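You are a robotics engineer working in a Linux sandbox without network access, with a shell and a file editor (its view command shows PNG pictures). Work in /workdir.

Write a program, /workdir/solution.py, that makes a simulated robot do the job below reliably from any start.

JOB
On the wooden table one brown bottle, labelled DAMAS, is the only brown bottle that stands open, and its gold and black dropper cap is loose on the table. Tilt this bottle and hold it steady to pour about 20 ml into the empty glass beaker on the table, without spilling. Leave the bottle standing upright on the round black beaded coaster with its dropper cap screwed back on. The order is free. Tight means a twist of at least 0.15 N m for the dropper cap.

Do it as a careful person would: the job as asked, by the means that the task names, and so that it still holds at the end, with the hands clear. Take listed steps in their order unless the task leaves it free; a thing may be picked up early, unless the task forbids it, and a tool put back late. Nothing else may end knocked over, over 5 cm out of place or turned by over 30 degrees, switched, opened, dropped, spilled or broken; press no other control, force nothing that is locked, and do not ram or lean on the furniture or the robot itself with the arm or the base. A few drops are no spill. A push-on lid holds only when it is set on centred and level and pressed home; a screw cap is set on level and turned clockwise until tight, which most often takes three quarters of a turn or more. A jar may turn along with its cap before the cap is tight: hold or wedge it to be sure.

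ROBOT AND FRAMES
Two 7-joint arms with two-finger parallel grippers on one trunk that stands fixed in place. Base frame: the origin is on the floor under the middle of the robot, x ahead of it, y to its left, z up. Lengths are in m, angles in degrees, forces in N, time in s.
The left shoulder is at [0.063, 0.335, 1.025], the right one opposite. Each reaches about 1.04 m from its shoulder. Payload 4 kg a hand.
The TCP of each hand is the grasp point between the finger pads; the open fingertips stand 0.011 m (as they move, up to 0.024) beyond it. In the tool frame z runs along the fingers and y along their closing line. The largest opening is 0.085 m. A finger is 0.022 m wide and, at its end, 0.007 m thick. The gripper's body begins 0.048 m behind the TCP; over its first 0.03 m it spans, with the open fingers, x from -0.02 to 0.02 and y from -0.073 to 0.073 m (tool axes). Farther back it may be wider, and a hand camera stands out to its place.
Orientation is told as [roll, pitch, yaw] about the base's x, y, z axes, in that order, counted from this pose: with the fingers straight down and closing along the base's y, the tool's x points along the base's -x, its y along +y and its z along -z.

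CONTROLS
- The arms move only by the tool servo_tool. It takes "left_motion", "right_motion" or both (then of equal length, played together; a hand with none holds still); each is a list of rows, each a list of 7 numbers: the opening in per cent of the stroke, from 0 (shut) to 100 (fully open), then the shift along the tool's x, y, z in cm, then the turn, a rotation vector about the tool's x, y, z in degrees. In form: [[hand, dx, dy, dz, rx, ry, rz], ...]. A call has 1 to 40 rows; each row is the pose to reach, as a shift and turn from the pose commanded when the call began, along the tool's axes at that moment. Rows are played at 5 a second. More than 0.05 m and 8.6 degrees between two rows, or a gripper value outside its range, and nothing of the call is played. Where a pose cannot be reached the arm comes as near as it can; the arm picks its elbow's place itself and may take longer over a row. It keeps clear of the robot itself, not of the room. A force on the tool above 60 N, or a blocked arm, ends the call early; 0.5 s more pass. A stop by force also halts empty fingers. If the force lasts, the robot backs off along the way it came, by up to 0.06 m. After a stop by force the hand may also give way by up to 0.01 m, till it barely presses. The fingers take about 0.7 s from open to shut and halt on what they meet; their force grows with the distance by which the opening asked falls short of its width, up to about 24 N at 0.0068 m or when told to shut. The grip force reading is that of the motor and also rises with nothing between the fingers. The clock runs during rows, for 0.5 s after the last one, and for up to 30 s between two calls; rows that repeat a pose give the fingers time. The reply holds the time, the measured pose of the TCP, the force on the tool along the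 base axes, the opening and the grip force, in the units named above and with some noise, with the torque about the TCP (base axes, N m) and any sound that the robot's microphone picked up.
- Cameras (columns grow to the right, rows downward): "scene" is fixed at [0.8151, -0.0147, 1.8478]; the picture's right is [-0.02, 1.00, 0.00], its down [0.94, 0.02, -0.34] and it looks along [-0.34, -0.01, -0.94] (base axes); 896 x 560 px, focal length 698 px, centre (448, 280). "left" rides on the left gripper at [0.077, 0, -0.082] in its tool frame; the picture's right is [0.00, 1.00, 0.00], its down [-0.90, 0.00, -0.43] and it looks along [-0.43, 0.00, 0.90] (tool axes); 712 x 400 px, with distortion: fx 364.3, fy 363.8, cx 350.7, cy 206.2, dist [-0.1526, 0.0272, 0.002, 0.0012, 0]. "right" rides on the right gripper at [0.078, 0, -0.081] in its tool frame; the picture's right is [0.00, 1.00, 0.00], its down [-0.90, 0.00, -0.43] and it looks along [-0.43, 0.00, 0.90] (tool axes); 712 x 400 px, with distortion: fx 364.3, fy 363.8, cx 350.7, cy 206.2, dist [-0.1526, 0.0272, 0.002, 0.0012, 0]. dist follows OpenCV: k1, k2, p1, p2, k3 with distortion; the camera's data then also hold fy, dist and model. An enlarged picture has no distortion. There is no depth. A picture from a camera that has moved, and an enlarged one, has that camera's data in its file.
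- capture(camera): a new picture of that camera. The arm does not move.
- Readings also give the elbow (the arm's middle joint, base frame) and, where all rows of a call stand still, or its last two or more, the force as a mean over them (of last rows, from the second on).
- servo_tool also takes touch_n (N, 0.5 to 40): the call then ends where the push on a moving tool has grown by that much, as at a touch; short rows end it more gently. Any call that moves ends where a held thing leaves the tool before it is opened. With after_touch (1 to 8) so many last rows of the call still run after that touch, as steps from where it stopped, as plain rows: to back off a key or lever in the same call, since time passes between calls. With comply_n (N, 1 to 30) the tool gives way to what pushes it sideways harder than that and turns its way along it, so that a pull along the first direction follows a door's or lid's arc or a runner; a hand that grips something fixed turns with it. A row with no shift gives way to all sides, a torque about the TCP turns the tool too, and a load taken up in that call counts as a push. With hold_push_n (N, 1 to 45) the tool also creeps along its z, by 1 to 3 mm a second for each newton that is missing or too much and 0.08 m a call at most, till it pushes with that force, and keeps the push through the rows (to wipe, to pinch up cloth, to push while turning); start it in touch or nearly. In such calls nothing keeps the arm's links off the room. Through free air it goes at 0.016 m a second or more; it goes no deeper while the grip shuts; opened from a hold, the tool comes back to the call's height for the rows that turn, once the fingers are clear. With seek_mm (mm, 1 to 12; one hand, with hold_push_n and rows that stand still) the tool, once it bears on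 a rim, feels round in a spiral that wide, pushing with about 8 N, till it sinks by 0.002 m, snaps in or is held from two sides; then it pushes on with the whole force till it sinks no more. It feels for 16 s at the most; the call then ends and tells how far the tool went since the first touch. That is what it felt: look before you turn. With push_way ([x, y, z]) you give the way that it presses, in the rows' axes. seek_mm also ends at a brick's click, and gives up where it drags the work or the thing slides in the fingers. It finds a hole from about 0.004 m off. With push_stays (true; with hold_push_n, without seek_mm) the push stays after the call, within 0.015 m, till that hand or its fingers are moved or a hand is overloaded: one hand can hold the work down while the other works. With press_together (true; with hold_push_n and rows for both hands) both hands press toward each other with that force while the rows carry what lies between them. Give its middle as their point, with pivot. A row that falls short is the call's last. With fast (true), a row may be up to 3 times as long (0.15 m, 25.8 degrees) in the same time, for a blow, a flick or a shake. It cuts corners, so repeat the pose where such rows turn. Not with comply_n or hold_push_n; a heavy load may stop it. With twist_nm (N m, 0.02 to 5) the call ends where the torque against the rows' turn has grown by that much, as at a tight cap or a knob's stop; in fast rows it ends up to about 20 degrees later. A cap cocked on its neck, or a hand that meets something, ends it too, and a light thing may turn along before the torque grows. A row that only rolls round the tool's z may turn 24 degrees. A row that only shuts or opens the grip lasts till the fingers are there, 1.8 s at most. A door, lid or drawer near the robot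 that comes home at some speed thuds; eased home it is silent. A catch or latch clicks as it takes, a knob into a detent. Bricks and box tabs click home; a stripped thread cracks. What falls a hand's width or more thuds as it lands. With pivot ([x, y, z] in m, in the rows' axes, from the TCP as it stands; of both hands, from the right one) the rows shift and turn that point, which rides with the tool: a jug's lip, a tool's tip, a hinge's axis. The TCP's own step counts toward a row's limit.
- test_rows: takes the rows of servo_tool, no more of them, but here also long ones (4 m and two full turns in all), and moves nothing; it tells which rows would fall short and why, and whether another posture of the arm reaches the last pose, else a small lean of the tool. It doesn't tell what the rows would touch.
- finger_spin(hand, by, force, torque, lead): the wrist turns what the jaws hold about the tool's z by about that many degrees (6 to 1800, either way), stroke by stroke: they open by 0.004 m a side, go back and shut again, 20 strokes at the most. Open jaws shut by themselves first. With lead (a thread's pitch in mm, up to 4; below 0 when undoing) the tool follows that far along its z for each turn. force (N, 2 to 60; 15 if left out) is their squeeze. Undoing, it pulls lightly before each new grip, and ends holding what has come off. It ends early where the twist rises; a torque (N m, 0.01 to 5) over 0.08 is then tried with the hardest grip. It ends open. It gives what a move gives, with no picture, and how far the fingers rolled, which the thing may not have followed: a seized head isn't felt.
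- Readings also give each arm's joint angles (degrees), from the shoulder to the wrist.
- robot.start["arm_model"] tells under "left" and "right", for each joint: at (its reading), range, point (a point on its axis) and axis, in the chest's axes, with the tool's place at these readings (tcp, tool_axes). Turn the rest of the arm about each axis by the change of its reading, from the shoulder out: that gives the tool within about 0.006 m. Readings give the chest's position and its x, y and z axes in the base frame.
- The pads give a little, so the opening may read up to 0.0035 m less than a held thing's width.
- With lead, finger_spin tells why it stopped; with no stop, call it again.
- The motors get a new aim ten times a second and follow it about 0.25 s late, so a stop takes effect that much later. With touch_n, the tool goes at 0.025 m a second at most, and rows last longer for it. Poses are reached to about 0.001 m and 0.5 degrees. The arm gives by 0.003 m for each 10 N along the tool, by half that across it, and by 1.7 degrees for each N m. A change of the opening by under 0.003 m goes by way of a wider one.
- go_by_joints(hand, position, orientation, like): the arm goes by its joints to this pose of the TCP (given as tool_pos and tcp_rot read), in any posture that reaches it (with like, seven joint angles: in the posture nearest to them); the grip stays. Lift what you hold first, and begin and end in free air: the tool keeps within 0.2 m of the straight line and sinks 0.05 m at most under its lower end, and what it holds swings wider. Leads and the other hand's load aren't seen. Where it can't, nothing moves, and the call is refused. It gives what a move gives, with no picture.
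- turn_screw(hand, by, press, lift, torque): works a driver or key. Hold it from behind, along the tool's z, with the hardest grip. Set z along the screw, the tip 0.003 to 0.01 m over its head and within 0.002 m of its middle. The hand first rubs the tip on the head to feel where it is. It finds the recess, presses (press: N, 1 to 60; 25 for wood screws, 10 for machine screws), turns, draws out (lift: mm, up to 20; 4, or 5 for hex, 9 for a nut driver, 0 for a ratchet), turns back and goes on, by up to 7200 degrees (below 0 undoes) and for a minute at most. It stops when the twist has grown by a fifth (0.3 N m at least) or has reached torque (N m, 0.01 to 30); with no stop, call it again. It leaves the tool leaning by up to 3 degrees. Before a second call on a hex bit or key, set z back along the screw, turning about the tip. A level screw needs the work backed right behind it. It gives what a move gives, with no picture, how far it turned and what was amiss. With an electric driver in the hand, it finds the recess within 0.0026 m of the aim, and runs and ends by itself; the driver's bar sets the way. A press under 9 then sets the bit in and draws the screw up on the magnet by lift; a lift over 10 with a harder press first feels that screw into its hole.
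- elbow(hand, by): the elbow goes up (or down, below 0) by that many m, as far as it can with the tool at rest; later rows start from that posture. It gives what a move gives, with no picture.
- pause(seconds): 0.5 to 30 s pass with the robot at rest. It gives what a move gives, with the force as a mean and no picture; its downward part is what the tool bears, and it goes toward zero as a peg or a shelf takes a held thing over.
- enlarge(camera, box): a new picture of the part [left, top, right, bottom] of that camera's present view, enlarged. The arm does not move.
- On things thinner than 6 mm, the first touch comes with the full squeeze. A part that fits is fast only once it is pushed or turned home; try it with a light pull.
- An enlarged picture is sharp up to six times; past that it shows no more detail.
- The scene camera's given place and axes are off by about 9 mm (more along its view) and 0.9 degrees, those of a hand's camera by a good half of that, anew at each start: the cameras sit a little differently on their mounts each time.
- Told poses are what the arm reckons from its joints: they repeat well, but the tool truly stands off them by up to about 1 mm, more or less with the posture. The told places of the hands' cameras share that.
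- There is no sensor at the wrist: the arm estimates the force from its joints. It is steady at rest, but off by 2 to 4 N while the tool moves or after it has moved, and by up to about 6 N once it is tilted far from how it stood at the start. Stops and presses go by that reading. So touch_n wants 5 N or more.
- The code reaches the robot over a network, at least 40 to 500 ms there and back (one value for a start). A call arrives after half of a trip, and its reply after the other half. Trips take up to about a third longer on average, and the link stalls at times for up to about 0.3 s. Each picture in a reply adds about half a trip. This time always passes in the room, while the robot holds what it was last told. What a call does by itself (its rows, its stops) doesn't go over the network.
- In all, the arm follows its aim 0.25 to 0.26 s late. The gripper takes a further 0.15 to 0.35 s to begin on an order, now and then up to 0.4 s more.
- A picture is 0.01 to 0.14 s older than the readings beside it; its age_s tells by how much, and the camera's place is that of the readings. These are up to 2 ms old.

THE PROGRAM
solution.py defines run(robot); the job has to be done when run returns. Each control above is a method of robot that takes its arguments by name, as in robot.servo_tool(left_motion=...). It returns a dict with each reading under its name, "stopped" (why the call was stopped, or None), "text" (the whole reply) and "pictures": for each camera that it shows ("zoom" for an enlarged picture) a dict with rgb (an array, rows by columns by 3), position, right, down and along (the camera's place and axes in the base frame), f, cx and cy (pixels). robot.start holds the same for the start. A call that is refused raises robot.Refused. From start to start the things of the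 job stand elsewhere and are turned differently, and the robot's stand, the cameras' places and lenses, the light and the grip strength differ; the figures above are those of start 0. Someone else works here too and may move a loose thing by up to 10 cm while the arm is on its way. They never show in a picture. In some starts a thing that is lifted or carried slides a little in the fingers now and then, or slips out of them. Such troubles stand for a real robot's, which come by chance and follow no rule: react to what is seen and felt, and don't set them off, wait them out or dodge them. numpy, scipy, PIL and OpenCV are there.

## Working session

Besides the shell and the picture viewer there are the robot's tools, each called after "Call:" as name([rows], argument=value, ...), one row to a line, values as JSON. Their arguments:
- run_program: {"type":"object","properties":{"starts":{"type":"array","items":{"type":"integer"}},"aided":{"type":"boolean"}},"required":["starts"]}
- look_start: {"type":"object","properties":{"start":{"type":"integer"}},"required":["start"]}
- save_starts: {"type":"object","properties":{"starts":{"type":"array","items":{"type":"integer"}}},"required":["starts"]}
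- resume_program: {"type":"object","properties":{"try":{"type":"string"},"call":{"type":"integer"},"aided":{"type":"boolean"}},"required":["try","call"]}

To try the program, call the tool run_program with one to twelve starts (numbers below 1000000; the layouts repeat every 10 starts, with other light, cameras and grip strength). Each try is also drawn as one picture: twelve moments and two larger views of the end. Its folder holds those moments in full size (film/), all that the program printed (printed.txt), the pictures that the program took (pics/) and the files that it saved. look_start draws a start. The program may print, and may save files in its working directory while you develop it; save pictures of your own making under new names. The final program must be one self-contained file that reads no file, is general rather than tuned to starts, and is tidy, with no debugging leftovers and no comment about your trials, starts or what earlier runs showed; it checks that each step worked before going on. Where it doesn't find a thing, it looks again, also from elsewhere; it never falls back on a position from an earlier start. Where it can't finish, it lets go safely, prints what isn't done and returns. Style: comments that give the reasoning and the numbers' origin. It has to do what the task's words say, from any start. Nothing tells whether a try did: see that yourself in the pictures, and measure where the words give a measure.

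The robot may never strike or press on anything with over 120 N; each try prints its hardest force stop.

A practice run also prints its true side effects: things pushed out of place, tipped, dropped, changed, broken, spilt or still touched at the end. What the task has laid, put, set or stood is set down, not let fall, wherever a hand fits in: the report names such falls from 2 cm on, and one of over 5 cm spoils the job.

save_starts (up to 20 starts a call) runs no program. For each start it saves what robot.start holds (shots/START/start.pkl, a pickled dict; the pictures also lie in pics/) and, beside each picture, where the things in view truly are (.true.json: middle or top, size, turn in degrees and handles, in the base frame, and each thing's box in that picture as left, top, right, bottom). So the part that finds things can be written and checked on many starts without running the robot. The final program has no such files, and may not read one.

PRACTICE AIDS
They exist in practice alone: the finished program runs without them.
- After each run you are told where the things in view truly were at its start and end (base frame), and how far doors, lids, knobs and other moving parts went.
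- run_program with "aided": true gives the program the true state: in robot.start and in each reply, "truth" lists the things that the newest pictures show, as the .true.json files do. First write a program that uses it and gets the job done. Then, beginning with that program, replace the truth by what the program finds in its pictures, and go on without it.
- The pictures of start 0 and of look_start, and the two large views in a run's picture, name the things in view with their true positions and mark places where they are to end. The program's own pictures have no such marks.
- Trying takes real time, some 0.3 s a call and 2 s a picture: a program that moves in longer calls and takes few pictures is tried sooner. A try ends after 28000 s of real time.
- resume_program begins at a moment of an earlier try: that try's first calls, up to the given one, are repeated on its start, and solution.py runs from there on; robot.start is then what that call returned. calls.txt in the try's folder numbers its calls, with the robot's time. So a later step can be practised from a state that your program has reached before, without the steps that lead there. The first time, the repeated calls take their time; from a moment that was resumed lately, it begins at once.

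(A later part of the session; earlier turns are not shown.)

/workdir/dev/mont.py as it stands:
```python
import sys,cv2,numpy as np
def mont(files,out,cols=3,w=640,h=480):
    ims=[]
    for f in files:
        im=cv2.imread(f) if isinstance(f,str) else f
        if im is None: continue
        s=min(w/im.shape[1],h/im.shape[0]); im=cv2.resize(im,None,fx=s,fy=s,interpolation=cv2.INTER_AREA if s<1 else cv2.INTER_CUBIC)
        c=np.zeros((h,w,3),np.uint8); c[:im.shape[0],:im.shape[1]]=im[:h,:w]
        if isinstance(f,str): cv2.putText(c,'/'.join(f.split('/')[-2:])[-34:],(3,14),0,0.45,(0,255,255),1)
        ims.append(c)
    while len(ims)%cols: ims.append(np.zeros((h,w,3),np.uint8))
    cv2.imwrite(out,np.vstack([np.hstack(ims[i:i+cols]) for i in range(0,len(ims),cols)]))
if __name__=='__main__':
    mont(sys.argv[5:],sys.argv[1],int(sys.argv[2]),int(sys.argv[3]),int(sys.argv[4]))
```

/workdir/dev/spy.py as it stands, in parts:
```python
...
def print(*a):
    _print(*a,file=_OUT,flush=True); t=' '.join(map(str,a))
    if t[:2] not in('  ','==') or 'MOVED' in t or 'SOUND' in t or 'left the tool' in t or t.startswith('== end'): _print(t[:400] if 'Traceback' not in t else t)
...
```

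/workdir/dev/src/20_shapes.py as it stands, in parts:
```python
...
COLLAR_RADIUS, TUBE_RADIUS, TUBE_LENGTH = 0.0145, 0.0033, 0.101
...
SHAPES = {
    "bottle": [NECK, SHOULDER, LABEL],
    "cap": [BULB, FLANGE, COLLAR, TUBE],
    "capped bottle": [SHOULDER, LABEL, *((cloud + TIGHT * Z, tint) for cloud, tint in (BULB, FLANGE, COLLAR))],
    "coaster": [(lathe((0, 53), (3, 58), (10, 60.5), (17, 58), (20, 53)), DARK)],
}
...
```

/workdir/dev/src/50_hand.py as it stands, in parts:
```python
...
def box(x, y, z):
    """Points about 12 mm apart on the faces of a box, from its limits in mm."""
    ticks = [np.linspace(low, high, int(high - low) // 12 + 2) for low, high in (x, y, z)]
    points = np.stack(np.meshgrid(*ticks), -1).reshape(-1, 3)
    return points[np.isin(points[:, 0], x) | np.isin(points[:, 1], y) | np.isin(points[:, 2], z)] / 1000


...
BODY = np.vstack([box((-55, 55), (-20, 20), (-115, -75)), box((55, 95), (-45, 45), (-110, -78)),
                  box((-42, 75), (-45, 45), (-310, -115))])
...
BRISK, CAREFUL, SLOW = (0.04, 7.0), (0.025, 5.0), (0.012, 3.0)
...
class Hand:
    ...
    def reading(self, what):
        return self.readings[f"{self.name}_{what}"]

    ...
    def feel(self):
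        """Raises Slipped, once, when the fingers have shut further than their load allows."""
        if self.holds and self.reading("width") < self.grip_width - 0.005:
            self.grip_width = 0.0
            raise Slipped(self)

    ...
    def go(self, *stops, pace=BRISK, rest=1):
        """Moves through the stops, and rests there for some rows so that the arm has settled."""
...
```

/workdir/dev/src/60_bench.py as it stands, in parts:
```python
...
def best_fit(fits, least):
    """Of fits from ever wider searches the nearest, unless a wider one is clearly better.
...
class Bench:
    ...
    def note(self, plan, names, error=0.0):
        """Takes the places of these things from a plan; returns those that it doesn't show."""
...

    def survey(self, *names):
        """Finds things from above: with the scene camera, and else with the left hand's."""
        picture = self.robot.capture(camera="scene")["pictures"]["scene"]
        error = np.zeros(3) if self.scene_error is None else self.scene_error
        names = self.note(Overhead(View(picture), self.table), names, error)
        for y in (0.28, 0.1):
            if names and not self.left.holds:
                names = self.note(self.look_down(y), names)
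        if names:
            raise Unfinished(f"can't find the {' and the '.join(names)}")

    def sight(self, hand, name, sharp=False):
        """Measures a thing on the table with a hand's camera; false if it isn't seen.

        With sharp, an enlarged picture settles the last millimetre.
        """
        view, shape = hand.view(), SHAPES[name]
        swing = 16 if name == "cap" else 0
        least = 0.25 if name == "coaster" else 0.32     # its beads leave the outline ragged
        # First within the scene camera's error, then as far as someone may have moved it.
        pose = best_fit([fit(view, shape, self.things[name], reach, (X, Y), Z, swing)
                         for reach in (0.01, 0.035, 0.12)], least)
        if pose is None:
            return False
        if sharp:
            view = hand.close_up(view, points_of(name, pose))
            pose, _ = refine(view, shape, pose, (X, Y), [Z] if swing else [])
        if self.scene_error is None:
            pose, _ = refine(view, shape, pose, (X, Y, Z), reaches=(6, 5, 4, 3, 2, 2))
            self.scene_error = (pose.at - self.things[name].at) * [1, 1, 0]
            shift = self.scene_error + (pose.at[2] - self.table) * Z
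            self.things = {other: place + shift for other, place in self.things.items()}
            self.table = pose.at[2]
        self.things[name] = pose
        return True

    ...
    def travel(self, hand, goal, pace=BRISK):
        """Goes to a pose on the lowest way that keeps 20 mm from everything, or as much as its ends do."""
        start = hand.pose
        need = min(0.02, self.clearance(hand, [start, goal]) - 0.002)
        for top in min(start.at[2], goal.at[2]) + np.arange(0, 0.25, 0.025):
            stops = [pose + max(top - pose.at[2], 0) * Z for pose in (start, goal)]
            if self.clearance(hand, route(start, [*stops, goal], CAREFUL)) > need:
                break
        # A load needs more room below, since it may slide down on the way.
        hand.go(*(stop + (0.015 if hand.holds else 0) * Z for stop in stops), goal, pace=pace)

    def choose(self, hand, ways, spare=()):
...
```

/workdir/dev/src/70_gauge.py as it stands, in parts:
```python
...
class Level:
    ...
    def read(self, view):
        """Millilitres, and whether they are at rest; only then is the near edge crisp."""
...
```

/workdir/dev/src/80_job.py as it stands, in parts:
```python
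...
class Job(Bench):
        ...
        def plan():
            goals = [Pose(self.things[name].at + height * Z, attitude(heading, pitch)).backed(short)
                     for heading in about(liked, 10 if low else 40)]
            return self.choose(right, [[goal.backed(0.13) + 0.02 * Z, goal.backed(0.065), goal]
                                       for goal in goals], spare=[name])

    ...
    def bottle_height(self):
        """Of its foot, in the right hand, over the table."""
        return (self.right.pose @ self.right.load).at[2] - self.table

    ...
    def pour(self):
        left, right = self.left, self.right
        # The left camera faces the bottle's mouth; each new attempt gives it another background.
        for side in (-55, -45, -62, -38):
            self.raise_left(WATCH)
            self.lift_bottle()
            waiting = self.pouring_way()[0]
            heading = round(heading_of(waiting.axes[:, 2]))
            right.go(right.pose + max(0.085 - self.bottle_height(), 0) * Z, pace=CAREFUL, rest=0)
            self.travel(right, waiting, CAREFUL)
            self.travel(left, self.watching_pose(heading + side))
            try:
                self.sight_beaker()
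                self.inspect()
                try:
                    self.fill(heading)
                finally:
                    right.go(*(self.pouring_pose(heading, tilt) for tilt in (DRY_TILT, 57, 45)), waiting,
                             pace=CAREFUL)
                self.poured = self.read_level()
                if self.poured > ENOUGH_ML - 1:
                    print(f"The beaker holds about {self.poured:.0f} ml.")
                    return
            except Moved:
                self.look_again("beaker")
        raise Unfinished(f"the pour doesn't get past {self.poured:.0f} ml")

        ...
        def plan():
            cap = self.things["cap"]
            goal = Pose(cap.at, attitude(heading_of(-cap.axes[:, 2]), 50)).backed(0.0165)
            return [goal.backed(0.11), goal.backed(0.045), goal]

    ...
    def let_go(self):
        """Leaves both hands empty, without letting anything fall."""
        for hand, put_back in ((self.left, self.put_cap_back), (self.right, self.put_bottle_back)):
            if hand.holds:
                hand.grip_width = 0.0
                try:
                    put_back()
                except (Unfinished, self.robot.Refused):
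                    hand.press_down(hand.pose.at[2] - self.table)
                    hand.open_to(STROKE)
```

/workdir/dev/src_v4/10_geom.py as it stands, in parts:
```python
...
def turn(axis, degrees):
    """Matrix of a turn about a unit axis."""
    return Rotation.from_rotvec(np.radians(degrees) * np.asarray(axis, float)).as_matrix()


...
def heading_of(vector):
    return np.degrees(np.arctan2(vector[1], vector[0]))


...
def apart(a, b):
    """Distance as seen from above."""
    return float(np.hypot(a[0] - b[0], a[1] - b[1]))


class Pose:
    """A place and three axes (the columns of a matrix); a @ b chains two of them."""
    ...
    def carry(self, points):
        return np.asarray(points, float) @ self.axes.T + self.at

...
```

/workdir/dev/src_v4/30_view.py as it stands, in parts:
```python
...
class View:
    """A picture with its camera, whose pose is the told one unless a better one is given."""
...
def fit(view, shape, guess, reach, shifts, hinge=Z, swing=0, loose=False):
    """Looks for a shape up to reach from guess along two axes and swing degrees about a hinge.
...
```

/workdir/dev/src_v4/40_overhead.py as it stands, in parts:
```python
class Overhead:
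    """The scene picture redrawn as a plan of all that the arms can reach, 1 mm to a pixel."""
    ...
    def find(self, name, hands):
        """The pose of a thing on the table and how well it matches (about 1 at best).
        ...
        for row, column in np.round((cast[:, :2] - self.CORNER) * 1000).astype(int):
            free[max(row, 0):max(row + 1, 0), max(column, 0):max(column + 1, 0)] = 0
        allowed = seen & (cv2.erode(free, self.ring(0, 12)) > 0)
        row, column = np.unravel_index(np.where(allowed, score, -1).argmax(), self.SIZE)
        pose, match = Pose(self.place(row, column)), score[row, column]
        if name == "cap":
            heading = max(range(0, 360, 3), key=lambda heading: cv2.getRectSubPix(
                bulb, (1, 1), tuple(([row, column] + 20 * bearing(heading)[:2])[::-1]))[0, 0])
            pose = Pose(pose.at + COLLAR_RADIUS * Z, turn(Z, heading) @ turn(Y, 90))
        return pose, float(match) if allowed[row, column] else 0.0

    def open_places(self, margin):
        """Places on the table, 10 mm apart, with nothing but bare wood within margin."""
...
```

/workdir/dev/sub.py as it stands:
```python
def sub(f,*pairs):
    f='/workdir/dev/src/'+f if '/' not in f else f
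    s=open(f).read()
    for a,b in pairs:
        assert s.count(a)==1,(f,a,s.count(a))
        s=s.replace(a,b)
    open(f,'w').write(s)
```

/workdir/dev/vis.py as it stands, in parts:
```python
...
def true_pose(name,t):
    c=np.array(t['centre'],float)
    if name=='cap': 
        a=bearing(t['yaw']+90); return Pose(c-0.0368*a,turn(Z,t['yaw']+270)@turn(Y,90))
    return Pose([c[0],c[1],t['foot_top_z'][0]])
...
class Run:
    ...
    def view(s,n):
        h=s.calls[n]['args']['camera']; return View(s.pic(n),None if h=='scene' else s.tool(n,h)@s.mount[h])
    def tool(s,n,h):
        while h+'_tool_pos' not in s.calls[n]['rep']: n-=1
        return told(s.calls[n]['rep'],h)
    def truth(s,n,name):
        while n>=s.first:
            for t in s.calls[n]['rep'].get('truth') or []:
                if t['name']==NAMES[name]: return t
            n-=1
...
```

```bash
cd /workdir/dev; cat build.py spy.py sub.py vis.py; echo ------; cat /tmp/w/inj1.py; echo -----; cat /tmp/w/q16.py
```

```text
import glob,sys,pickle,re
a=dict(x.split('=') if '=' in x else (x,'1') for x in sys.argv[1:])
src=''.join(open(f).read() for f in sorted(glob.glob('/workdir/dev/src/*.py')))
if 'final' not in a:
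    res=None
    if 'resume' in a:
        run,step=a['resume'].split(':'); log=pickle.load(open(f'/workdir/runs/{run}/log.pkl','rb'))
        e=[x for x in log if x['name']=='@step' and x['step']==step][int(a.get('k',0))]; res=dict(n=e['n'],step=step,state=e['state']); print('resume at call',e['n'])
    steps=['prepare','pour','park_bottle','fit_cap','screw_cap','shelve_bottle']
    src+=f"\n_ASSIST={'assist' in a}\n_SKIP={a.get('skip','').split(',')}\n_STOP={a.get('stop')!r}\n_STEPS={steps}\n_RESUME={res!r}\n".replace('np.float64','float')+open('/workdir/dev/spy.py').read()
    if 'extra' in a: src+=open(a['extra']).read()
open('/workdir/solution.py','w').write(src); compile(src,'s','exec'); print(len(src.split('\n')),'lines')
# ---- development shim
import pickle, time, traceback, base64, os
np.set_printoptions(precision=4, suppress=True, linewidth=200)
_NAMES={'capped bottle':'dropper bottle','bottle':'dropper bottle','beaker':'glass beaker','coaster':'beaded black coaster','cap':'dropper cap'}
_MID={'capped bottle':0.0635,'bottle':0.0635,'beaker':0.0365,'coaster':0.0105,'cap':-0.0368}
_OUT=open('spy.txt','w'); _print=print
def print(*a):
    _print(*a,file=_OUT,flush=True); t=' '.join(map(str,a))
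    if t[:2] not in('  ','==') or 'MOVED' in t or 'SOUND' in t or 'left the tool' in t or t.startswith('== end'): _print(t[:400] if 'Traceback' not in t else t)
class Spy:
    def __init__(s,robot,n=0):
        s.r=robot; s.start=robot.start; s.Refused=robot.Refused; s.n=n; s.truth={}; s.t0=time.time(); s.log=[]; s.t=0; s.keep('start',{},robot.start)
    def keep(s,name,args,rep):
        for t in rep.get('truth') or []: s.truth[t['name']]=t
        s.t=rep.get('time_s',s.t)
        r={k:v for k,v in rep.items() if k not in('pictures','text')}
        r['pictures']={c:{k:v for k,v in p.items() if k!='rgb'} for c,p in (rep.get('pictures') or {}).items()}
        if 'sound' in rep.get('text',''): print('   SOUND',[l for l in rep['text'].split('\n') if 'sound' in l])
        if rep.get('stopped'): print('   stop',s.n,rep['stopped'][:60 if 'as much as was asked' in rep['stopped'] else 300],rep.get('fingers rolled',''))
        s.log.append(dict(n=s.n,name=name,args=args,rep=r,wall=time.time()-s.t0))
    def save(s): pickle.dump(s.log,open('log.pkl','wb'))
    def __getattr__(s,name):
        def f(**k):
            rep=getattr(s.r,name)(**k); s.n+=1; s.keep(name,k,rep); return rep
        return f
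    def err(s,name,pose):
        t=s.truth.get(_NAMES[name])
        return None if t is None else np.round(1000*(pose.carry(_MID[name]*Z)-t['centre']),1)
    def true(s,name):
        t=s.truth[_NAMES[name]]; c=np.array(t['centre'],float)
        if name=='cap': return Pose(c-0.0368*bearing(t['yaw']+90),turn(Z,t['yaw']+270)@turn(Y,90))
        return Pose([c[0],c[1],t['foot_top_z'][0]])
def _state(job):
    P=lambda p: None if p is None else (p.at.tolist(),p.axes.tolist())
    return dict(table=float(job.table),scene_error=None if job.scene_error is None else job.scene_error.tolist(),things={k:P(v) for k,v in job.things.items()},
      hands={h.name:dict(opening=h.opening,mount=P(h.mount),holds=h.holds,load=P(h.load),first_load=P(h.first_load),grip_width=h.grip_width) for h in(job.left,job.right)},
      extra={k:v for k,v in job.__dict__.items() if isinstance(v,(bool,int,float,str))})
def _restore(job,d):
    P=lambda p: None if p is None else Pose(p[0],np.array(p[1]))
    job.__dict__.update(d['extra']); job.table=d['table']; job.scene_error=None if d['scene_error'] is None else np.array(d['scene_error']); job.things={k:P(v) for k,v in d['things'].items()}
    for h in(job.left,job.right):
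        e=d['hands'][h.name]; h.opening=e['opening']; h.mount=P(e['mount']); h.holds=e['holds']; h.load=P(e['load']); h.first_load=P(e['first_load']); h.grip_width=e['grip_width']
_plain_run=run
def run(robot):
    spy=Spy(robot,_RESUME['n'] if _RESUME else 0); sup=[]; marks=[]
    f0=fit
    def fit1(*a,**k):
        r=f0(*a,**k); sup.append(r[1].round(2).tolist()); return r
    globals()['fit']=fit1
    def watch(meth):
        m0=getattr(Bench,meth)
        def g(self,*a,**k):
            sup.clear(); st=_state(self); n0=spy.n; c0=time.process_time(); ok=m0(self,*a,**k)
            hand,a=(a[0],a[1:]) if meth=='sight' else (self.right,a)
            name=a[0] if meth=='sight' else hand.holds
            pose=self.things[name] if meth=='sight' else hand.pose@hand.load
            e=spy.err(name,pose)
            spy.log.append(dict(name='@'+meth,n=n0+1,hand=hand.name,thing=name,before=st,after=_state(self),ok=ok,err=e,truth=spy.truth.get(_NAMES[name])))
            if not(meth=='check_load' and ok and e is not None and np.abs(e).max()<3 and 68<getattr(self,'tilt',0) and (spy.truth.get(_NAMES[name]) or {}).get("tilt",0)>69): print(f'  [{n0+1} {spy.t:.0f}s] {meth} {hand.name} {name} {ok} err {e} sup {sup} at {pose.at}',f'lean {angle_between(pose.axes[:,2],Z):.1f}/{(spy.truth.get(_NAMES[name]) or {}).get("tilt")}' if meth!='sight' else '',f'cpu {time.process_time()-c0:.2f}')
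            if _ASSIST and meth=='sight' and e is not None and (not ok or np.abs(e).max()>5):
                print('   ASSISTED'); self.things[name]=spy.true(name); ok=True
                if self.scene_error is None: self.scene_error=np.zeros(3)
            return ok
        setattr(Bench,meth,g)
    watch('sight'); watch('check_load')
    sb=Job.sight_beaker
    def sb1(self):
        try: sb(self)
        except Moved: print(f'  [{spy.n} {spy.t:.0f}s] beaker MOVED',spy.err('beaker',self.things['beaker'])); raise
        print(f'  [{spy.n} {spy.t:.0f}s] beaker',spy.err('beaker',self.things['beaker']),self.level.foot)
        spy.log.append(dict(name='@beaker',n=spy.n,foot=self.level.foot,truth=spy.truth.get(_NAMES['beaker'])))
    Job.sight_beaker=sb1
    ml0=Level.read; mls=[]
    def ml1(L,v):
        r=ml0(L,v); near,far=L.edges(v)-L.background; b=np.where(far>0.025,near+1.5*far,0).argmax()
        mls.append(f'{r[0]:.1f}{"c" if r[1] else ""}({L.floor_tint(v)-L.dry_tint:.2f} {near[b]:.2f} {far[b]:.2f})'); return r
    Level.read=ml1
    rl=Job.read_level
    def rl1(self):
        mls.clear()
        try: r=rl(self)
        except Moved: print(f'  [{spy.n} {spy.t:.0f}s] level MOVED',mls,spy.err('beaker',self.things['beaker'])); raise
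        print(f'  [{spy.n} {spy.t:.0f}s] tilt {angle_between((self.right.pose@self.right.load).axes[:,2],Z):.2f} level {r:.1f}',' '.join(mls)); return r
    Job.read_level=rl1
    for fn in('tube_offset','collar_height'):
        def mk2(fn,f0):
            def g(*a):
                r=f0(*a); t=spy.truth.get('dropper cap'); b=spy.truth.get('dropper bottle')
                print(f'  [{spy.n} {spy.t:.0f}s] {fn}',np.round(r*1000,1),t and b and np.round(1000*(np.array(t['centre'])-b['centre']))); return r
            return g
        globals()[fn]=mk2(fn,globals()[fn])
    hc0=hanging_cap
    def hc1(v,g):
        r=hc0(v,g); print(f'  [{spy.n} {spy.t:.0f}s] hanging_cap',r and (spy.err('cap',r),round(angle_between(r.axes[:,2],Z),1)),(spy.truth.get('dropper cap') or {}).get('tilt')); return r
    globals()['hanging_cap']=hc1
    n0=Bench.note
    def note(self,plan,names,*a):
        r=n0(self,plan,names,*a); print(f'  [{spy.n} {spy.t:.0f}s] note',{n:spy.err(n,self.things[n]) if n not in r else 'missing' for n in names}); return r
    Bench.note=note
    live=[not _RESUME]
    for nm in _STEPS:
        def mk(nm,m0):
            def g(self,*a,**k):
                if not live[0]:
                    if nm!=_RESUME['step']: return
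                    live[0]=True; _restore(self,_RESUME['state'])
                print(f'== {nm} after call {spy.n}, t={spy.t:.0f}, wall={time.time()-spy.t0:.0f}'); spy.log.append(dict(name='@step',step=nm,n=spy.n,state=_state(self))); spy.save()
                if nm==_STOP: raise SystemExit
                if nm in _SKIP: return
                return m0(self,*a,**k)
            return g
        setattr(Job,nm,mk(nm,getattr(Job,nm)))
    try: _plain_run(spy)
    except Exception: print(traceback.format_exc())
    except SystemExit: pass
    print(f'== end after call {spy.n}, t={spy.t:.0f}, wall={time.time()-spy.t0:.0f}, began {time.strftime("%H:%M:%S",time.gmtime(spy.t0))}'); spy.save()
def sub(f,*pairs):
    f='/workdir/dev/src/'+f if '/' not in f else f
    s=open(f).read()
    for a,b in pairs:
        assert s.count(a)==1,(f,a,s.count(a))
        s=s.replace(a,b)
    open(f,'w').write(s)
import os,pickle,json,sys,glob,time
sys.path.insert(0,'/workdir/dev')
from mont import mont
for _f in sorted(glob.glob('/workdir/dev/src/[0-8]*.py')): exec(compile(open(_f).read(),_f,'exec'))
np.set_printoptions(precision=4,suppress=True,linewidth=190)
def load(n):
    if os.path.exists(n+'.pkl'): p=pickle.load(open(n+'.pkl','rb'))
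    else: p={k:(np.array(v) if isinstance(v,list) else v) for k,v in json.load(open(n+'.json')).items()}
    p['rgb']=cv2.cvtColor(cv2.imread(n+'.png'),cv2.COLOR_BGR2RGB); return p
def told(rep,h): return Pose(rep[h+'_tool_pos'],Rotation.from_euler('xyz',rep[h+'_tcp_rot'],degrees=True).as_matrix()@np.diag([-1.,1,-1]))
def draw(view,items,k=2,box=None,gamma=0.7):
    im=cv2.resize((255*(view.rgb/255)**gamma).astype(np.uint8)[...,::-1].copy(),None,fx=k,fy=k,interpolation=cv2.INTER_CUBIC)
    allu=[]
    for shape,pose,col in items:
        e=Outline(view,shape,pose); u=view.pixels(pose.carry(e.points)); allu.append(u)
        for a in u*k-.5:
            if np.abs(a).max()<1e4: cv2.circle(im,(int(a[0]*8),int(a[1]*8)),6,col,-1,cv2.LINE_AA,3)
    if box is not None:
        u=np.vstack(allu); lo=np.clip(u.min(0)-box,0,view.size-2); hi=np.clip(u.max(0)+box,lo+2,view.size)
        im=im[int(lo[1]*k):int(hi[1]*k),int(lo[0]*k):int(hi[0]*k)]
    return im
def calib(pic,T,S=None):
    S=S or PADS; v=View(pic); c=v.camera.axes.T
    p,sc=search(v,S,T,grid(0.012,0.0015,c[0],c[1],2*c[2]),3)
    q,sup=refine(v,S,p,c,c,reaches=(6,5,4,3,2,2))
    return q.inverse()@v.camera,sup
def six(d): return np.r_[d.at*1000,Rotation.from_matrix(d.axes).as_rotvec(degrees=True)]
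NAMES={'capped bottle':'dropper bottle','bottle':'dropper bottle','beaker':'glass beaker','coaster':'beaded black coaster','cap':'dropper cap'}
def true_pose(name,t):
    c=np.array(t['centre'],float)
    if name=='cap': 
        a=bearing(t['yaw']+90); return Pose(c-0.0368*a,turn(Z,t['yaw']+270)@turn(Y,90))
    return Pose([c[0],c[1],t['foot_top_z'][0]])
def layout(i):
    T={}
    for j in (i%10,i%10+10):
        d=json.load(open(f'/workdir/shots/{j}/pics/000_scene.true.json')); d=d['things'] if isinstance(d,dict) else d
        T.update({t['name']:t for t in d})
    return {n:true_pose(n,T[m]) for n,m in NAMES.items() if n[:4]!='capp'}

def P_(p): return None if p is None else Pose(p[0],np.array(p[1]))
class Run:
    def __init__(s,name):
        s.dir=f'/workdir/runs/{name}/'; s.log=pickle.load(open(s.dir+'log.pkl','rb')); s.calls={e['n']:e for e in s.log if e['name'][0]!='@'}
        s.events=[e for e in s.log if e['name'][0]=='@']; st=[e.get('state') or e.get('after') for e in s.events if e.get('state') or e.get('after')][-1]
        s.mount={h:P_(st['hands'][h]['mount']) for h in('left','right')}; s.table=st['table']; s.first=min(s.calls)
        for h in('left','right'):
            if np.linalg.norm(s.mount[h].at)<0.05:
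                p=s.calls[0]['rep']['pictures'][h]; s.mount[h]=s.tool(0,h).inverse()@Pose(p['position'],np.column_stack([p[k] for k in('right','down','along')]))@s.mount[h]
    def pic(s,n):
        e=s.calls[n]; (c,p),=e['rep']['pictures'].items(); ns=[k for k,x in s.calls.items() if x['name'] in('capture','enlarge')]; fs=sorted(glob.glob(s.dir+'pics/*.png'),key=lambda f:int(os.path.basename(f).split('_')[0])); f=fs[len(fs)-len(ns)+ns.index(n)]; assert f.endswith(c+'.png'),(f,c)
        return {**p,'rgb':cv2.cvtColor(cv2.imread(f),cv2.COLOR_BGR2RGB)}
    def view(s,n):
        h=s.calls[n]['args']['camera']; return View(s.pic(n),None if h=='scene' else s.tool(n,h)@s.mount[h])
    def tool(s,n,h):
        while h+'_tool_pos' not in s.calls[n]['rep']: n-=1
        return told(s.calls[n]['rep'],h)
    def truth(s,n,name):
        while n>=s.first:
            for t in s.calls[n]['rep'].get('truth') or []:
                if t['name']==NAMES[name]: return t
            n-=1
def sheet(ims,cols,f='/tmp/w/a.png',w=None,labels=None):
    w=w or 1900//cols; h=max(int(i.shape[0]*w/i.shape[1]) for i in ims); h=min(h,int(w*1.3)); out=[]
    for k,i in enumerate(ims):
        q=min(w/i.shape[1],h/i.shape[0]); r=cv2.resize(i,None,fx=q,fy=q,interpolation=cv2.INTER_AREA)[:h,:w]; c=np.zeros((h,w,3),np.uint8); c[:r.shape[0],:r.shape[1]]=r
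        if labels: cv2.putText(c,str(labels[k]),(4,16),0,0.55,(0,255,255),2)
        out.append(c)
    while len(out)%cols: out.append(0*out[0])
    cv2.imwrite(f,np.vstack([np.hstack(out[i:i+cols]) for i in range(0,len(out),cols)]))

def plot(x,*ys,w=620,h=230,title='',xt=1.0):
    im=np.full((h,w,3),255,np.uint8); x=np.asarray(x); lo=min(np.min(y) for y in ys); hi=max(np.max(y) for y in ys)+1e-9
    fx=lambda a:(a-x.min())/(x.max()-x.min())*(w-1)
    for t in np.arange(np.ceil(x.min()/xt)*xt,x.max(),xt):
        cv2.line(im,(int(fx(t)),0),(int(fx(t)),h),(220,220,220)); cv2.putText(im,f'{t:g}',(int(fx(t)),h-3),0,0.35,(0,0,0))
    for y,c in zip(ys,[(200,0,0),(0,0,200),(0,150,0),(0,150,200),(150,0,150),(0,0,0)]*3):
        cv2.polylines(im,[np.int32(np.c_[fx(x),(h-15)-(np.asarray(y)-lo)/(hi-lo)*(h-30)]*8)],False,c,1,cv2.LINE_AA,3)
    cv2.putText(im,f'{title} [{lo:.3g},{hi:.3g}]',(4,12),0,0.45,(0,0,0)); return im
------

# ---- injections
_LAY={0:(0.77,0.05,0.679,0.601),1:(0.667,0.172,0.81,0.602),2:(0.77,0.1,0.81,0.602),3:(0.77,0.05,0.81,0.633),4:(0.676,0.074,0.86,0.683),5:(0.638,0.15,0.647,0.682),6:(0.634,0.081,0.81,0.602),7:(0.82,0.05,0.86,0.678),8:(0.82,0.05,0.716,0.66),9:(0.688,0.051,0.86,0.673)}
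_spy_run=run
def _once(cls,name,before=None,after=None,when=lambda *a,**k:True,nth=1):
    m0=getattr(cls,name); left=[nth]
    def g(self,*a,**k):
        hit=left[0]>0 and when(self,*a,**k)
        if hit: left[0]-=1; hit=left[0]==0
        if hit: print('INJECT',name)
        if hit and before: before(self)
        r=m0(self,*a,**k)
        if hit and after: after(self)
        return r
    setattr(cls,name,g)
def _shift(name,dx,dy,spin=0):
    def f(job):
        p=job.things[name]; job.things[name]=Pose(p.at+[dx,dy,0],turn(Z,spin)@p.axes)
    return f
def _raise(e):
    def f(job): raise e(job)
    return f
def _drop(hand):
    def f(job):
        h=getattr(job,hand); z=[0.0]*6
        h.call('servo_tool',**{hand+'_motion':[[min(100,100*(h.grip_width+0.016)/STROKE),*z]]*3}); h.call('pause',seconds=0.5)
        h.call('servo_tool',**{hand+'_motion':[[min(100,100*(h.grip_width+0.016)/STROKE),0,0,-5,0,0,0]]*3}); h.play([z]); 
    return f
def run(robot):
    T={t['name']:t['centre'] for t in robot.start['truth']}
    key=np.array([*T['dropper bottle'][:2],T['glass beaker'][0],T['beaded black coaster'][0]])
    L=min(_LAY,key=lambda i:np.abs(key-_LAY[i]).sum()); print('layout',L)
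    if L in(3,4,5,6,7,8,9): _SKIP.append('pour')
    if L==0:
        _once(Job,'prepare',after=lambda j:_shift('beaker',0.05,0.07)(j))
        _once(Job,'take_cap',before=_shift('cap',0.03,-0.085,25))
    if L==1: _once(Job,'read_level',before=_raise(lambda j:Moved()),when=lambda j:j.poured>5)
    if L==2: _once(Job,'read_level',before=_raise(lambda j:Slipped(j.right)),when=lambda j:j.poured>5)
    if L==3: _once(Job,'take_cap',after=_drop('left'))
    if L==4:
        n0=Bench.note; c=[0]
        def note(self,plan,names,*a):
            c[0]+=1
            return list(names) if c[0]==1 else n0(self,plan,names,*a)
        Bench.note=note
        _once(Job,'lift_bottle',before=_shift('coaster',0.03,-0.09),when=lambda j:j.bottle!='bottle')
    if L==5:
        ch=collar_height; c=[0]
        def ch1(*a):
            c[0]+=1
            return np.inf if c[0]==1 else ch(*a)
        globals()['collar_height']=ch1
    if L==6: _once(Job,'centre_cap',before=_raise(lambda j:Unfinished('injected')))
    if L==7: _once(Job,'measure_cap',before=_shift('bottle',0.03,-0.08))
    if L==8: _once(Job,'lift_bottle',after=_drop('right'),when=lambda j:j.bottle!='bottle')
    if L==9:
        _once(Job,'prepare',after=_shift('bottle',-0.04,0.085))
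        _once(Job,'centre_cap',before=_raise(lambda j:Slipped(j.left)))
    _spy_run(robot)
-----
exec(open('/workdir/dev/vis.py').read())
ims=[];lab=[];data=[]
for d in sorted(glob.glob('runs/01[567]_*')):
    R=Run(d[5:]); st=[e for e in R.events if e['name']=='@step']
    a=[e['n'] for e in st if e['step']=='park_bottle']; b=[e['n'] for e in st if e['step']=='fit_cap']
    if not a or not b: continue
    ns=[n for n,e in R.calls.items() if e['name']=='capture' and e['args']['camera']=='left' and a[0]<n<=b[0]]
    n=ns[-1]; v=R.view(n); plan=Overhead(v,R.table); 
    hands=np.vstack([R.tool(n,h).carry(np.vstack([BODY,box((-20,20),(-60,60),(-90,24))])) for h in('left','right')])
    p,m=plan.find('cap',hands); t=true_pose('cap',R.truth(n,'cap'))
    e=1e3*(p.at-t.at); da=(heading_of(p.axes[:,2])-heading_of(t.axes[:,2])+180)%360-180
    print(d[5:],n,'match %.2f'%m,e.round(),round(da))
    if d[-2:] in('24','69','44','46','48','50','55','61'):
        im=(np.exp(plan.plan(COLLAR_RADIUS)[0])-8).clip(0,255).astype(np.uint8)[...,::-1]; r,c=((t.at[:2]-plan.CORNER)*1000).astype(int)
        im=cv2.resize(im[r-60:r+60,c-60:c+60],None,fx=4,fy=4,interpolation=cv2.INTER_CUBIC)
        for q,col in((t,(0,255,0)),(p,(0,0,255))):
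            u=[tuple((((q.carry(k*Z)[:2]-plan.CORNER)*1000-[r-60,c-60])*4).astype(int)[::-1].tolist()) for k in(0,0.02)]
            cv2.line(im,u[0],u[1],col,2); cv2.circle(im,u[0],5,col,-1)
        ims.append(im); lab.append(d[5:])
sheet(ims[:8],4,labels=lab)
```

```bash
cd /workdir; cp -r dev/src dev/src_v5; cat > /tmp/w/q17.py <<'EOF'
exec(open('/workdir/dev/vis.py').read())
from multiprocessing import Pool
def one(d):
    R=Run(d[5:]); st=[e for e in R.events if e['name']=='@step']
    a=[e['n'] for e in st if e['step']=='park_bottle']; b=[e['n'] for e in st if e['step']=='fit_cap']
    if not a or not b: return d+' -'
    out=d[5:]
    ns=[n for n,e in R.calls.items() if e['name']=='capture' and e['args']['camera']=='left' and a[0]<n<=b[0]]
    sc=[n for n,e in R.calls.items() if e['name']=='capture' and e['args']['camera']=='scene']
    for n in (ns[-1],sc[0]):
        v=R.view(n); plan=Overhead(v,R.table)
        hands=np.vstack([R.tool(n,h).carry(np.vstack([BODY,box((-20,20),(-60,60),(-90,24))])) for h in('left','right')])
        p,m=plan.find('cap',hands); t=true_pose('cap',R.truth(n,'cap'))
        t0=time.process_time()
        q,sup=fit(v,SHAPES['cap'],p,0.012,(X,Y),Z,40)
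        f=lambda p:(1e3*(p.at-t.at)[:2].round(3),round((heading_of(p.axes[:,2])-heading_of(t.axes[:,2])+180)%360-180))
        out+=f' | {m:.2f} {f(p)[0]} {f(p)[1]} -> {f(q)[0]} {f(q)[1]} {sup.mean():.2f} {time.process_time()-t0:.1f}s'
    return out
with Pool(8) as P:
    for o in P.map(one,sorted(glob.glob('runs/01[567]_*'))): print(o)
EOF
nproc; python3 /tmp/w/q17.py
```

```text
2multiprocessing.pool.RemoteTraceback: 
"""
Traceback (most recent call last):
  File "/tmp/w/q17.py", line 13, in one
    p,m=plan.find('cap',hands); t=true_pose('cap',R.truth(n,'cap'))
                                  ~~~~~~~~~^^^^^^^^^^^^^^^^^^^^^^^^
  File "<string>", line 30, in true_pose
TypeError: 'NoneType' object is not subscriptable
"""

The above exception was the direct cause of the following exception:

Traceback (most recent call last):
  File "/tmp/w/q17.py", line 20, in <module>
    for o in P.map(one,sorted(glob.glob('runs/01[567]_*'))): print(o)
             ~~~~~^^^^^^^^^^^^^^^^^^^^^^^^^^^^^^^^^^^^^^^^^
TypeError: 'NoneType' object is not subscriptable
```

```bash
cd /workdir; sed -i "s/t=true_pose('cap',R.truth(n,'cap'))/t=true_pose('cap',R.truth(ns[-1],'cap'))/; s/Pool(8)/Pool(2)/" /tmp/w/q17.py; python3 /tmp/w/q17.py
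```

```text
015_start24 | 0.62 [-2. -6.] -24 -> [ 0. -1.] 0 0.66 0.1s | 0.82 [  9. -12.] 0 -> [  8. -12.] 0 0.62 0.2s
015_start28 | 0.68 [-2. -4.] -24 -> [-1.  0.] 0 0.68 0.1s | 0.83 [-10.   1.] 0 -> [-10.   2.] 1 0.47 0.1s
015_start34 | 0.65 [-1. -5.] -24 -> [0. 0.] 0 0.65 0.1s | 0.74 [-9. -9.] -12 -> [-7. -6.] 0 0.62 0.1s
runs/015_start35 -
015_start36 | 0.10 [103. 326.] -126 -> [101. 326.] -105 0.20 0.1s | 0.86 [3. 2.] -3 -> [3. 3.] 0 0.59 0.1s
015_start37 | 0.72 [-4. -2.] -18 -> [-2.  0.] 0 0.69 0.1s | 0.82 [ -6. -11.] -9 -> [-5. -8.] -1 0.55 0.1s
015_start38 | 0.71 [-2. -4.] -24 -> [-0.  0.] 0 0.69 0.1s | 0.83 [-7. -9.] -3 -> [-6. -8.] 1 0.59 0.1s
015_start39 | 0.65 [-3. -3.] -21 -> [-0.  1.] 0 0.62 0.1s | 0.85 [-2.  3.] 0 -> [-2.  3.] 0 0.53 0.1s
015_start40 | 0.83 [-2. -1.] -15 -> [-1.  1.] 0 0.74 0.1s | 0.86 [7. 9.] -3 -> [ 9. 10.] -1 0.52 0.1s
015_start41 | 0.16 [129.  28.] -24 -> [119.  26.] -46 0.28 0.1s | 0.84 [-3. 24.] 0 -> [-3. 24.] 0 0.64 0.1s
015_start42 | 0.86 [-2.  0.] -6 -> [-1.  1.] 0 0.71 0.1s | 0.85 [10. -4.] -3 -> [11. -3.] 0 0.63 0.1s
015_start43 | 0.83 [-3.  1.] -12 -> [-3.  2.] 0 0.69 0.1s | 0.82 [-2. 11.] -3 -> [ 0. 12.] -1 0.63 0.1s
016_start44 | 0.75 [-0. -3.] -15 -> [-1.  1.] 0 0.63 0.1s | 0.84 [-8. -9.] -3 -> [-8. -9.] 0 0.53 0.1s
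016_start45 | 0.83 [-1.  3.] 0 -> [-2.  2.] 0 0.67 0.1s | 0.86 [17. 15.] -3 -> [17. 15.] 0 0.68 0.1s
016_start46 | 0.82 [-1. -3.] -12 -> [-1. -0.] 0 0.71 0.1s | 0.81 [-14.  13.] 0 -> [-13.  13.] 0 0.58 0.1s
016_start47 | 0.70 [-2. -3.] -21 -> [0. 1.] 0 0.65 0.1s | 0.83 [ 7. -1.] -3 -> [ 7. -0.] -1 0.47 0.1s
016_start48 | 0.74 [-2. -3.] -21 -> [-0.  0.] 0 0.63 0.1s | 0.75 [10. 13.] 0 -> [10. 13.] 0 0.55 0.1s
016_start49 | 0.72 [-1. -3.] -18 -> [ 1. -0.] 0 0.59 0.1s | 0.80 [-4.  1.] -3 -> [-2.  1.] 0 0.53 0.1s
016_start50 | 0.81 [ 1. -2.] -15 -> [ 2. -0.] 0 0.65 0.1s | 0.80 [-6. -6.] 0 -> [-2. -6.] 0 0.47 0.1s
016_start51 | 0.83 [-2. -0.] -15 -> [-2.  2.] 0 0.71 0.1s | 0.81 [-6.  4.] 0 -> [-7.  4.] -1 0.51 0.1s
016_start52 | 0.83 [-0. -3.] -15 -> [-1.  0.] 0 0.67 0.1s | 0.85 [  4. -17.] -3 -> [  7. -16.] 0 0.48 0.2s
016_start53 | 0.82 [-1. -2.] -15 -> [-1.  0.] 0 0.70 0.1s | 0.82 [ 6. 16.] -3 -> [ 7. 17.] 0 0.56 0.1s
016_start54 | 0.69 [-2. -5.] -21 -> [-2.  1.] 0 0.56 0.1s | 0.83 [ -1. -17.] 0 -> [ -1. -17.] 0 0.61 0.1s
016_start55 | 0.81 [-1. -2.] -12 -> [-1. -1.] 0 0.69 0.1s | 0.83 [-32. -17.] 0 -> [-33. -17.] -1 0.56 0.1s
017_start60 | 0.81 [-1. -1.] -9 -> [-0. -0.] 0 0.68 0.1s | 0.74 [-35.  -4.] -3 -> [-38.  -3.] 0 0.45 0.1s
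017_start61 | 0.84 [-0. -0.] -6 -> [-0. -0.] 0 0.68 0.1s | 0.82 [ -2. -14.] 0 -> [ -3. -14.] -1 0.57 0.1s
017_start62 | 0.86 [-1.  1.] -3 -> [-1.  1.] 0 0.61 0.1s | 0.85 [-11.  -2.] -6 -> [-11.  -1.] -1 0.48 0.1s
017_start63 | 0.83 [-1. -2.] -9 -> [-0. -1.] 0 0.76 0.1s | 0.85 [-8. -9.] 0 -> [-5. -9.] 0 0.50 0.1s
017_start64 | 0.72 [-1. -3.] -18 -> [-1.  1.] 0 0.61 0.1s | 0.82 [-13.   3.] 0 -> [-13.   3.] 1 0.65 0.1s
017_start65 | 0.22 [91. 36.] -48 -> [86. 42.] -46 0.23 0.1s | 0.82 [15.  8.] 0 -> [14.  8.] 0 0.60 0.1s
017_start66 | 0.77 [-1. -3.] -15 -> [-1.  0.] 0 0.68 0.1s | 0.84 [ 4. -2.] -3 -> [ 4. -1.] -1 0.60 0.1s
017_start67 | 0.73 [-0. -3.] -21 -> [1. 1.] 0 0.70 0.1s | 0.80 [-16. -20.] -6 -> [-12. -19.] -1 0.47 0.1s
017_start68 | 0.72 [-1. -3.] -21 -> [ 2. -0.] 0 0.69 0.1s | 0.83 [ -4. -15.] -3 -> [ -6. -15.] -1 0.55 0.1s
017_start69 | 0.48 [-8. -4.] -39 -> [-1. -0.] 0 0.68 0.1s | 0.75 [ 21. -20.] 0 -> [ 16. -20.] 0 0.44 0.1s
```

```bash
cd /workdir/dev; cat > /tmp/w/e20.py <<'EOF'
from sub import sub
sub('40_overhead.py',("""            pose = Pose(pose.at + COLLAR_RADIUS * Z, turn(Z, heading) @ turn(Y, 90))
""","""            pose = Pose(pose.at + COLLAR_RADIUS * Z, turn(Z, heading) @ turn(Y, 90))
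            # Collar and bulb are too close together for a good heading; the long tube gives that.
            pose, _ = fit(self.view, SHAPES["cap"], pose, 0.012, (X, Y), Z, 44)
"""))
sub('50_hand.py',('''        """Raises Slipped, once, when the fingers have shut further than their load allows."""
        if self.holds and self.reading("width") < self.grip_width - 0.005:
            self.grip_width = 0.0
''','''        """Raises Slipped when the fingers have shut further on their load, once for each 5 mm."""
        if self.holds and self.reading("width") < self.grip_width - 0.005:
            self.grip_width = self.reading("width")
'''))
sub('60_bench.py',('''    def survey(self, *names):
        """Finds things from above: with the scene camera, and else with the left hand's."""
        picture = self.robot.capture(camera="scene")["pictures"]["scene"]
        error = np.zeros(3) if self.scene_error is None else self.scene_error
        names = self.note(Overhead(View(picture), self.table), names, error)
''','''    def scene_plan(self):
        return Overhead(View(self.robot.capture(camera="scene")["pictures"]["scene"]), self.table)

    def align_scene(self, name, pose):
        """Measures the table's height and the scene camera's error on a thing seen from close by.

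        That takes a new scene picture, since the thing may have been moved after the last one.
        """
        rise, self.table = pose.at[2] - self.table, pose.at[2]
        self.note(self.scene_plan(), [name])
        self.scene_error = (pose.at - self.things[name].at) * [1, 1, 0]
        self.things = {other: place + self.scene_error + rise * Z for other, place in self.things.items()}

    def survey(self, *names):
        """Finds things from above: with the scene camera, and else with the left hand's."""
        names = self.note(self.scene_plan(), names, 0.0 if self.scene_error is None else self.scene_error)
'''),
('''        view, shape = hand.view(), SHAPES[name]
        swing = 16 if name == "cap" else 0
        least = 0.25 if name == "coaster" else 0.32     # its beads leave the outline ragged
        # First within the scene camera's error, then as far as someone may have moved it.
        pose = best_fit([fit(view, shape, self.things[name], reach, (X, Y), Z, swing)
                         for reach in (0.01, 0.035, 0.12)], least)
''','''        view, shape, lying = hand.view(), SHAPES[name], name == "cap"
        least = 0.25 if name == "coaster" else 0.32     # its beads leave the outline ragged
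        # First within the scene camera's error, then as far as someone may have moved it.
        pose = best_fit([fit(view, shape, self.things[name], reach, (X, Y), Z, swing * lying)
                         for reach, swing in ((0.01, 16), (0.035, 16), (0.12, 32))], least)
'''),
("[Z] if swing else [])\n        if self.scene_error","[Z] if lying else [])\n        if self.scene_error"),
('''            self.scene_error = (pose.at - self.things[name].at) * [1, 1, 0]
            shift = self.scene_error + (pose.at[2] - self.table) * Z
            self.things = {other: place + shift for other, place in self.things.items()}
            self.table = pose.at[2]
''','''            self.align_scene(name, pose)
'''),
('''        # A load needs more room below, since it may slide down on the way.
        hand.go(*(stop + (0.015 if hand.holds else 0) * Z for stop in stops), goal, pace=pace)
''','''        # A load needs more room below, since it may slide down by 50 mm and still be held.
        extra = min(0.05, apart(start.at, goal.at)) if hand.holds else 0.0
        hand.go(*(stop + extra * Z for stop in stops), goal, pace=pace)
'''))
sub('80_job.py',("""            right.go(right.pose + max(0.085 - self.bottle_height(), 0) * Z, pace=CAREFUL, rest=0)
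""",""))
EOF
PYTHONPATH=. python3 /tmp/w/e20.py; cat > /tmp/w/q18.py <<'EOF'
exec(open('/workdir/dev/vis.py').read())
# first close look: does a scene picture taken then still show the bottle? (use the poses of the hands at that moment)
for d in sorted(glob.glob('runs/016_*'))[:10]:
    R=Run(d[5:]); e=[e for e in R.events if e['name']=='@sight'][0]; n=e['n']
    b=true_pose('bottle',e['truth']).at; eye=np.array([0.815,-0.015,1.85])
    hands=np.vstack([R.tool(n,h).carry(np.vstack([BODY,box((-20,20),(-73,73),(-90,24))])) for h in('left','right')])
    r=hands-eye; cast=eye+r*(0.94+0.103-eye[2])/r[:,2:]
    print(d[5:],n,b,'gap %.3f'%np.linalg.norm(cast[:,:2]-b[:2],axis=1).min())
EOF
cd /workdir; python3 /tmp/w/q18.py
```

```text
016_start44 11 [0.676 0.074 0.94 ] gap 0.110
016_start45 11 [0.638 0.15  0.94 ] gap 0.089
016_start46 11 [0.634 0.081 0.94 ] gap 0.102
016_start47 11 [0.82 0.05 0.94] gap 0.090
016_start48 11 [0.82 0.05 0.94] gap 0.088
016_start49 11 [0.688 0.051 0.94 ] gap 0.101
016_start50 11 [0.77 0.05 0.94] gap 0.102
016_start51 11 [0.667 0.172 0.94 ] gap 0.108
016_start52 11 [0.77 0.1  0.94] gap 0.098
016_start53 11 [0.77 0.05 0.94] gap 0.081
```

```bash
cd /workdir/dev; cat > /tmp/w/e21.py <<'EOF'
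from sub import sub
sub('80_job.py',('''        for hand, put_back in ((self.left, self.put_cap_back), (self.right, self.put_bottle_back)):
            if hand.holds:
                hand.grip_width = 0.0
                try:
''','''        # With no width to compare with, a further slip doesn't break this off.
        self.left.grip_width = self.right.grip_width = 0.0
        for hand, put_back in ((self.left, self.put_cap_back), (self.right, self.put_bottle_back)):
            if hand.holds:
                try:
'''))
EOF
PYTHONPATH=. python3 /tmp/w/e21.py; cd /workdir; python3 dev/build.py extra=/tmp/w/inj1.py
```

```text
1595 lines
```

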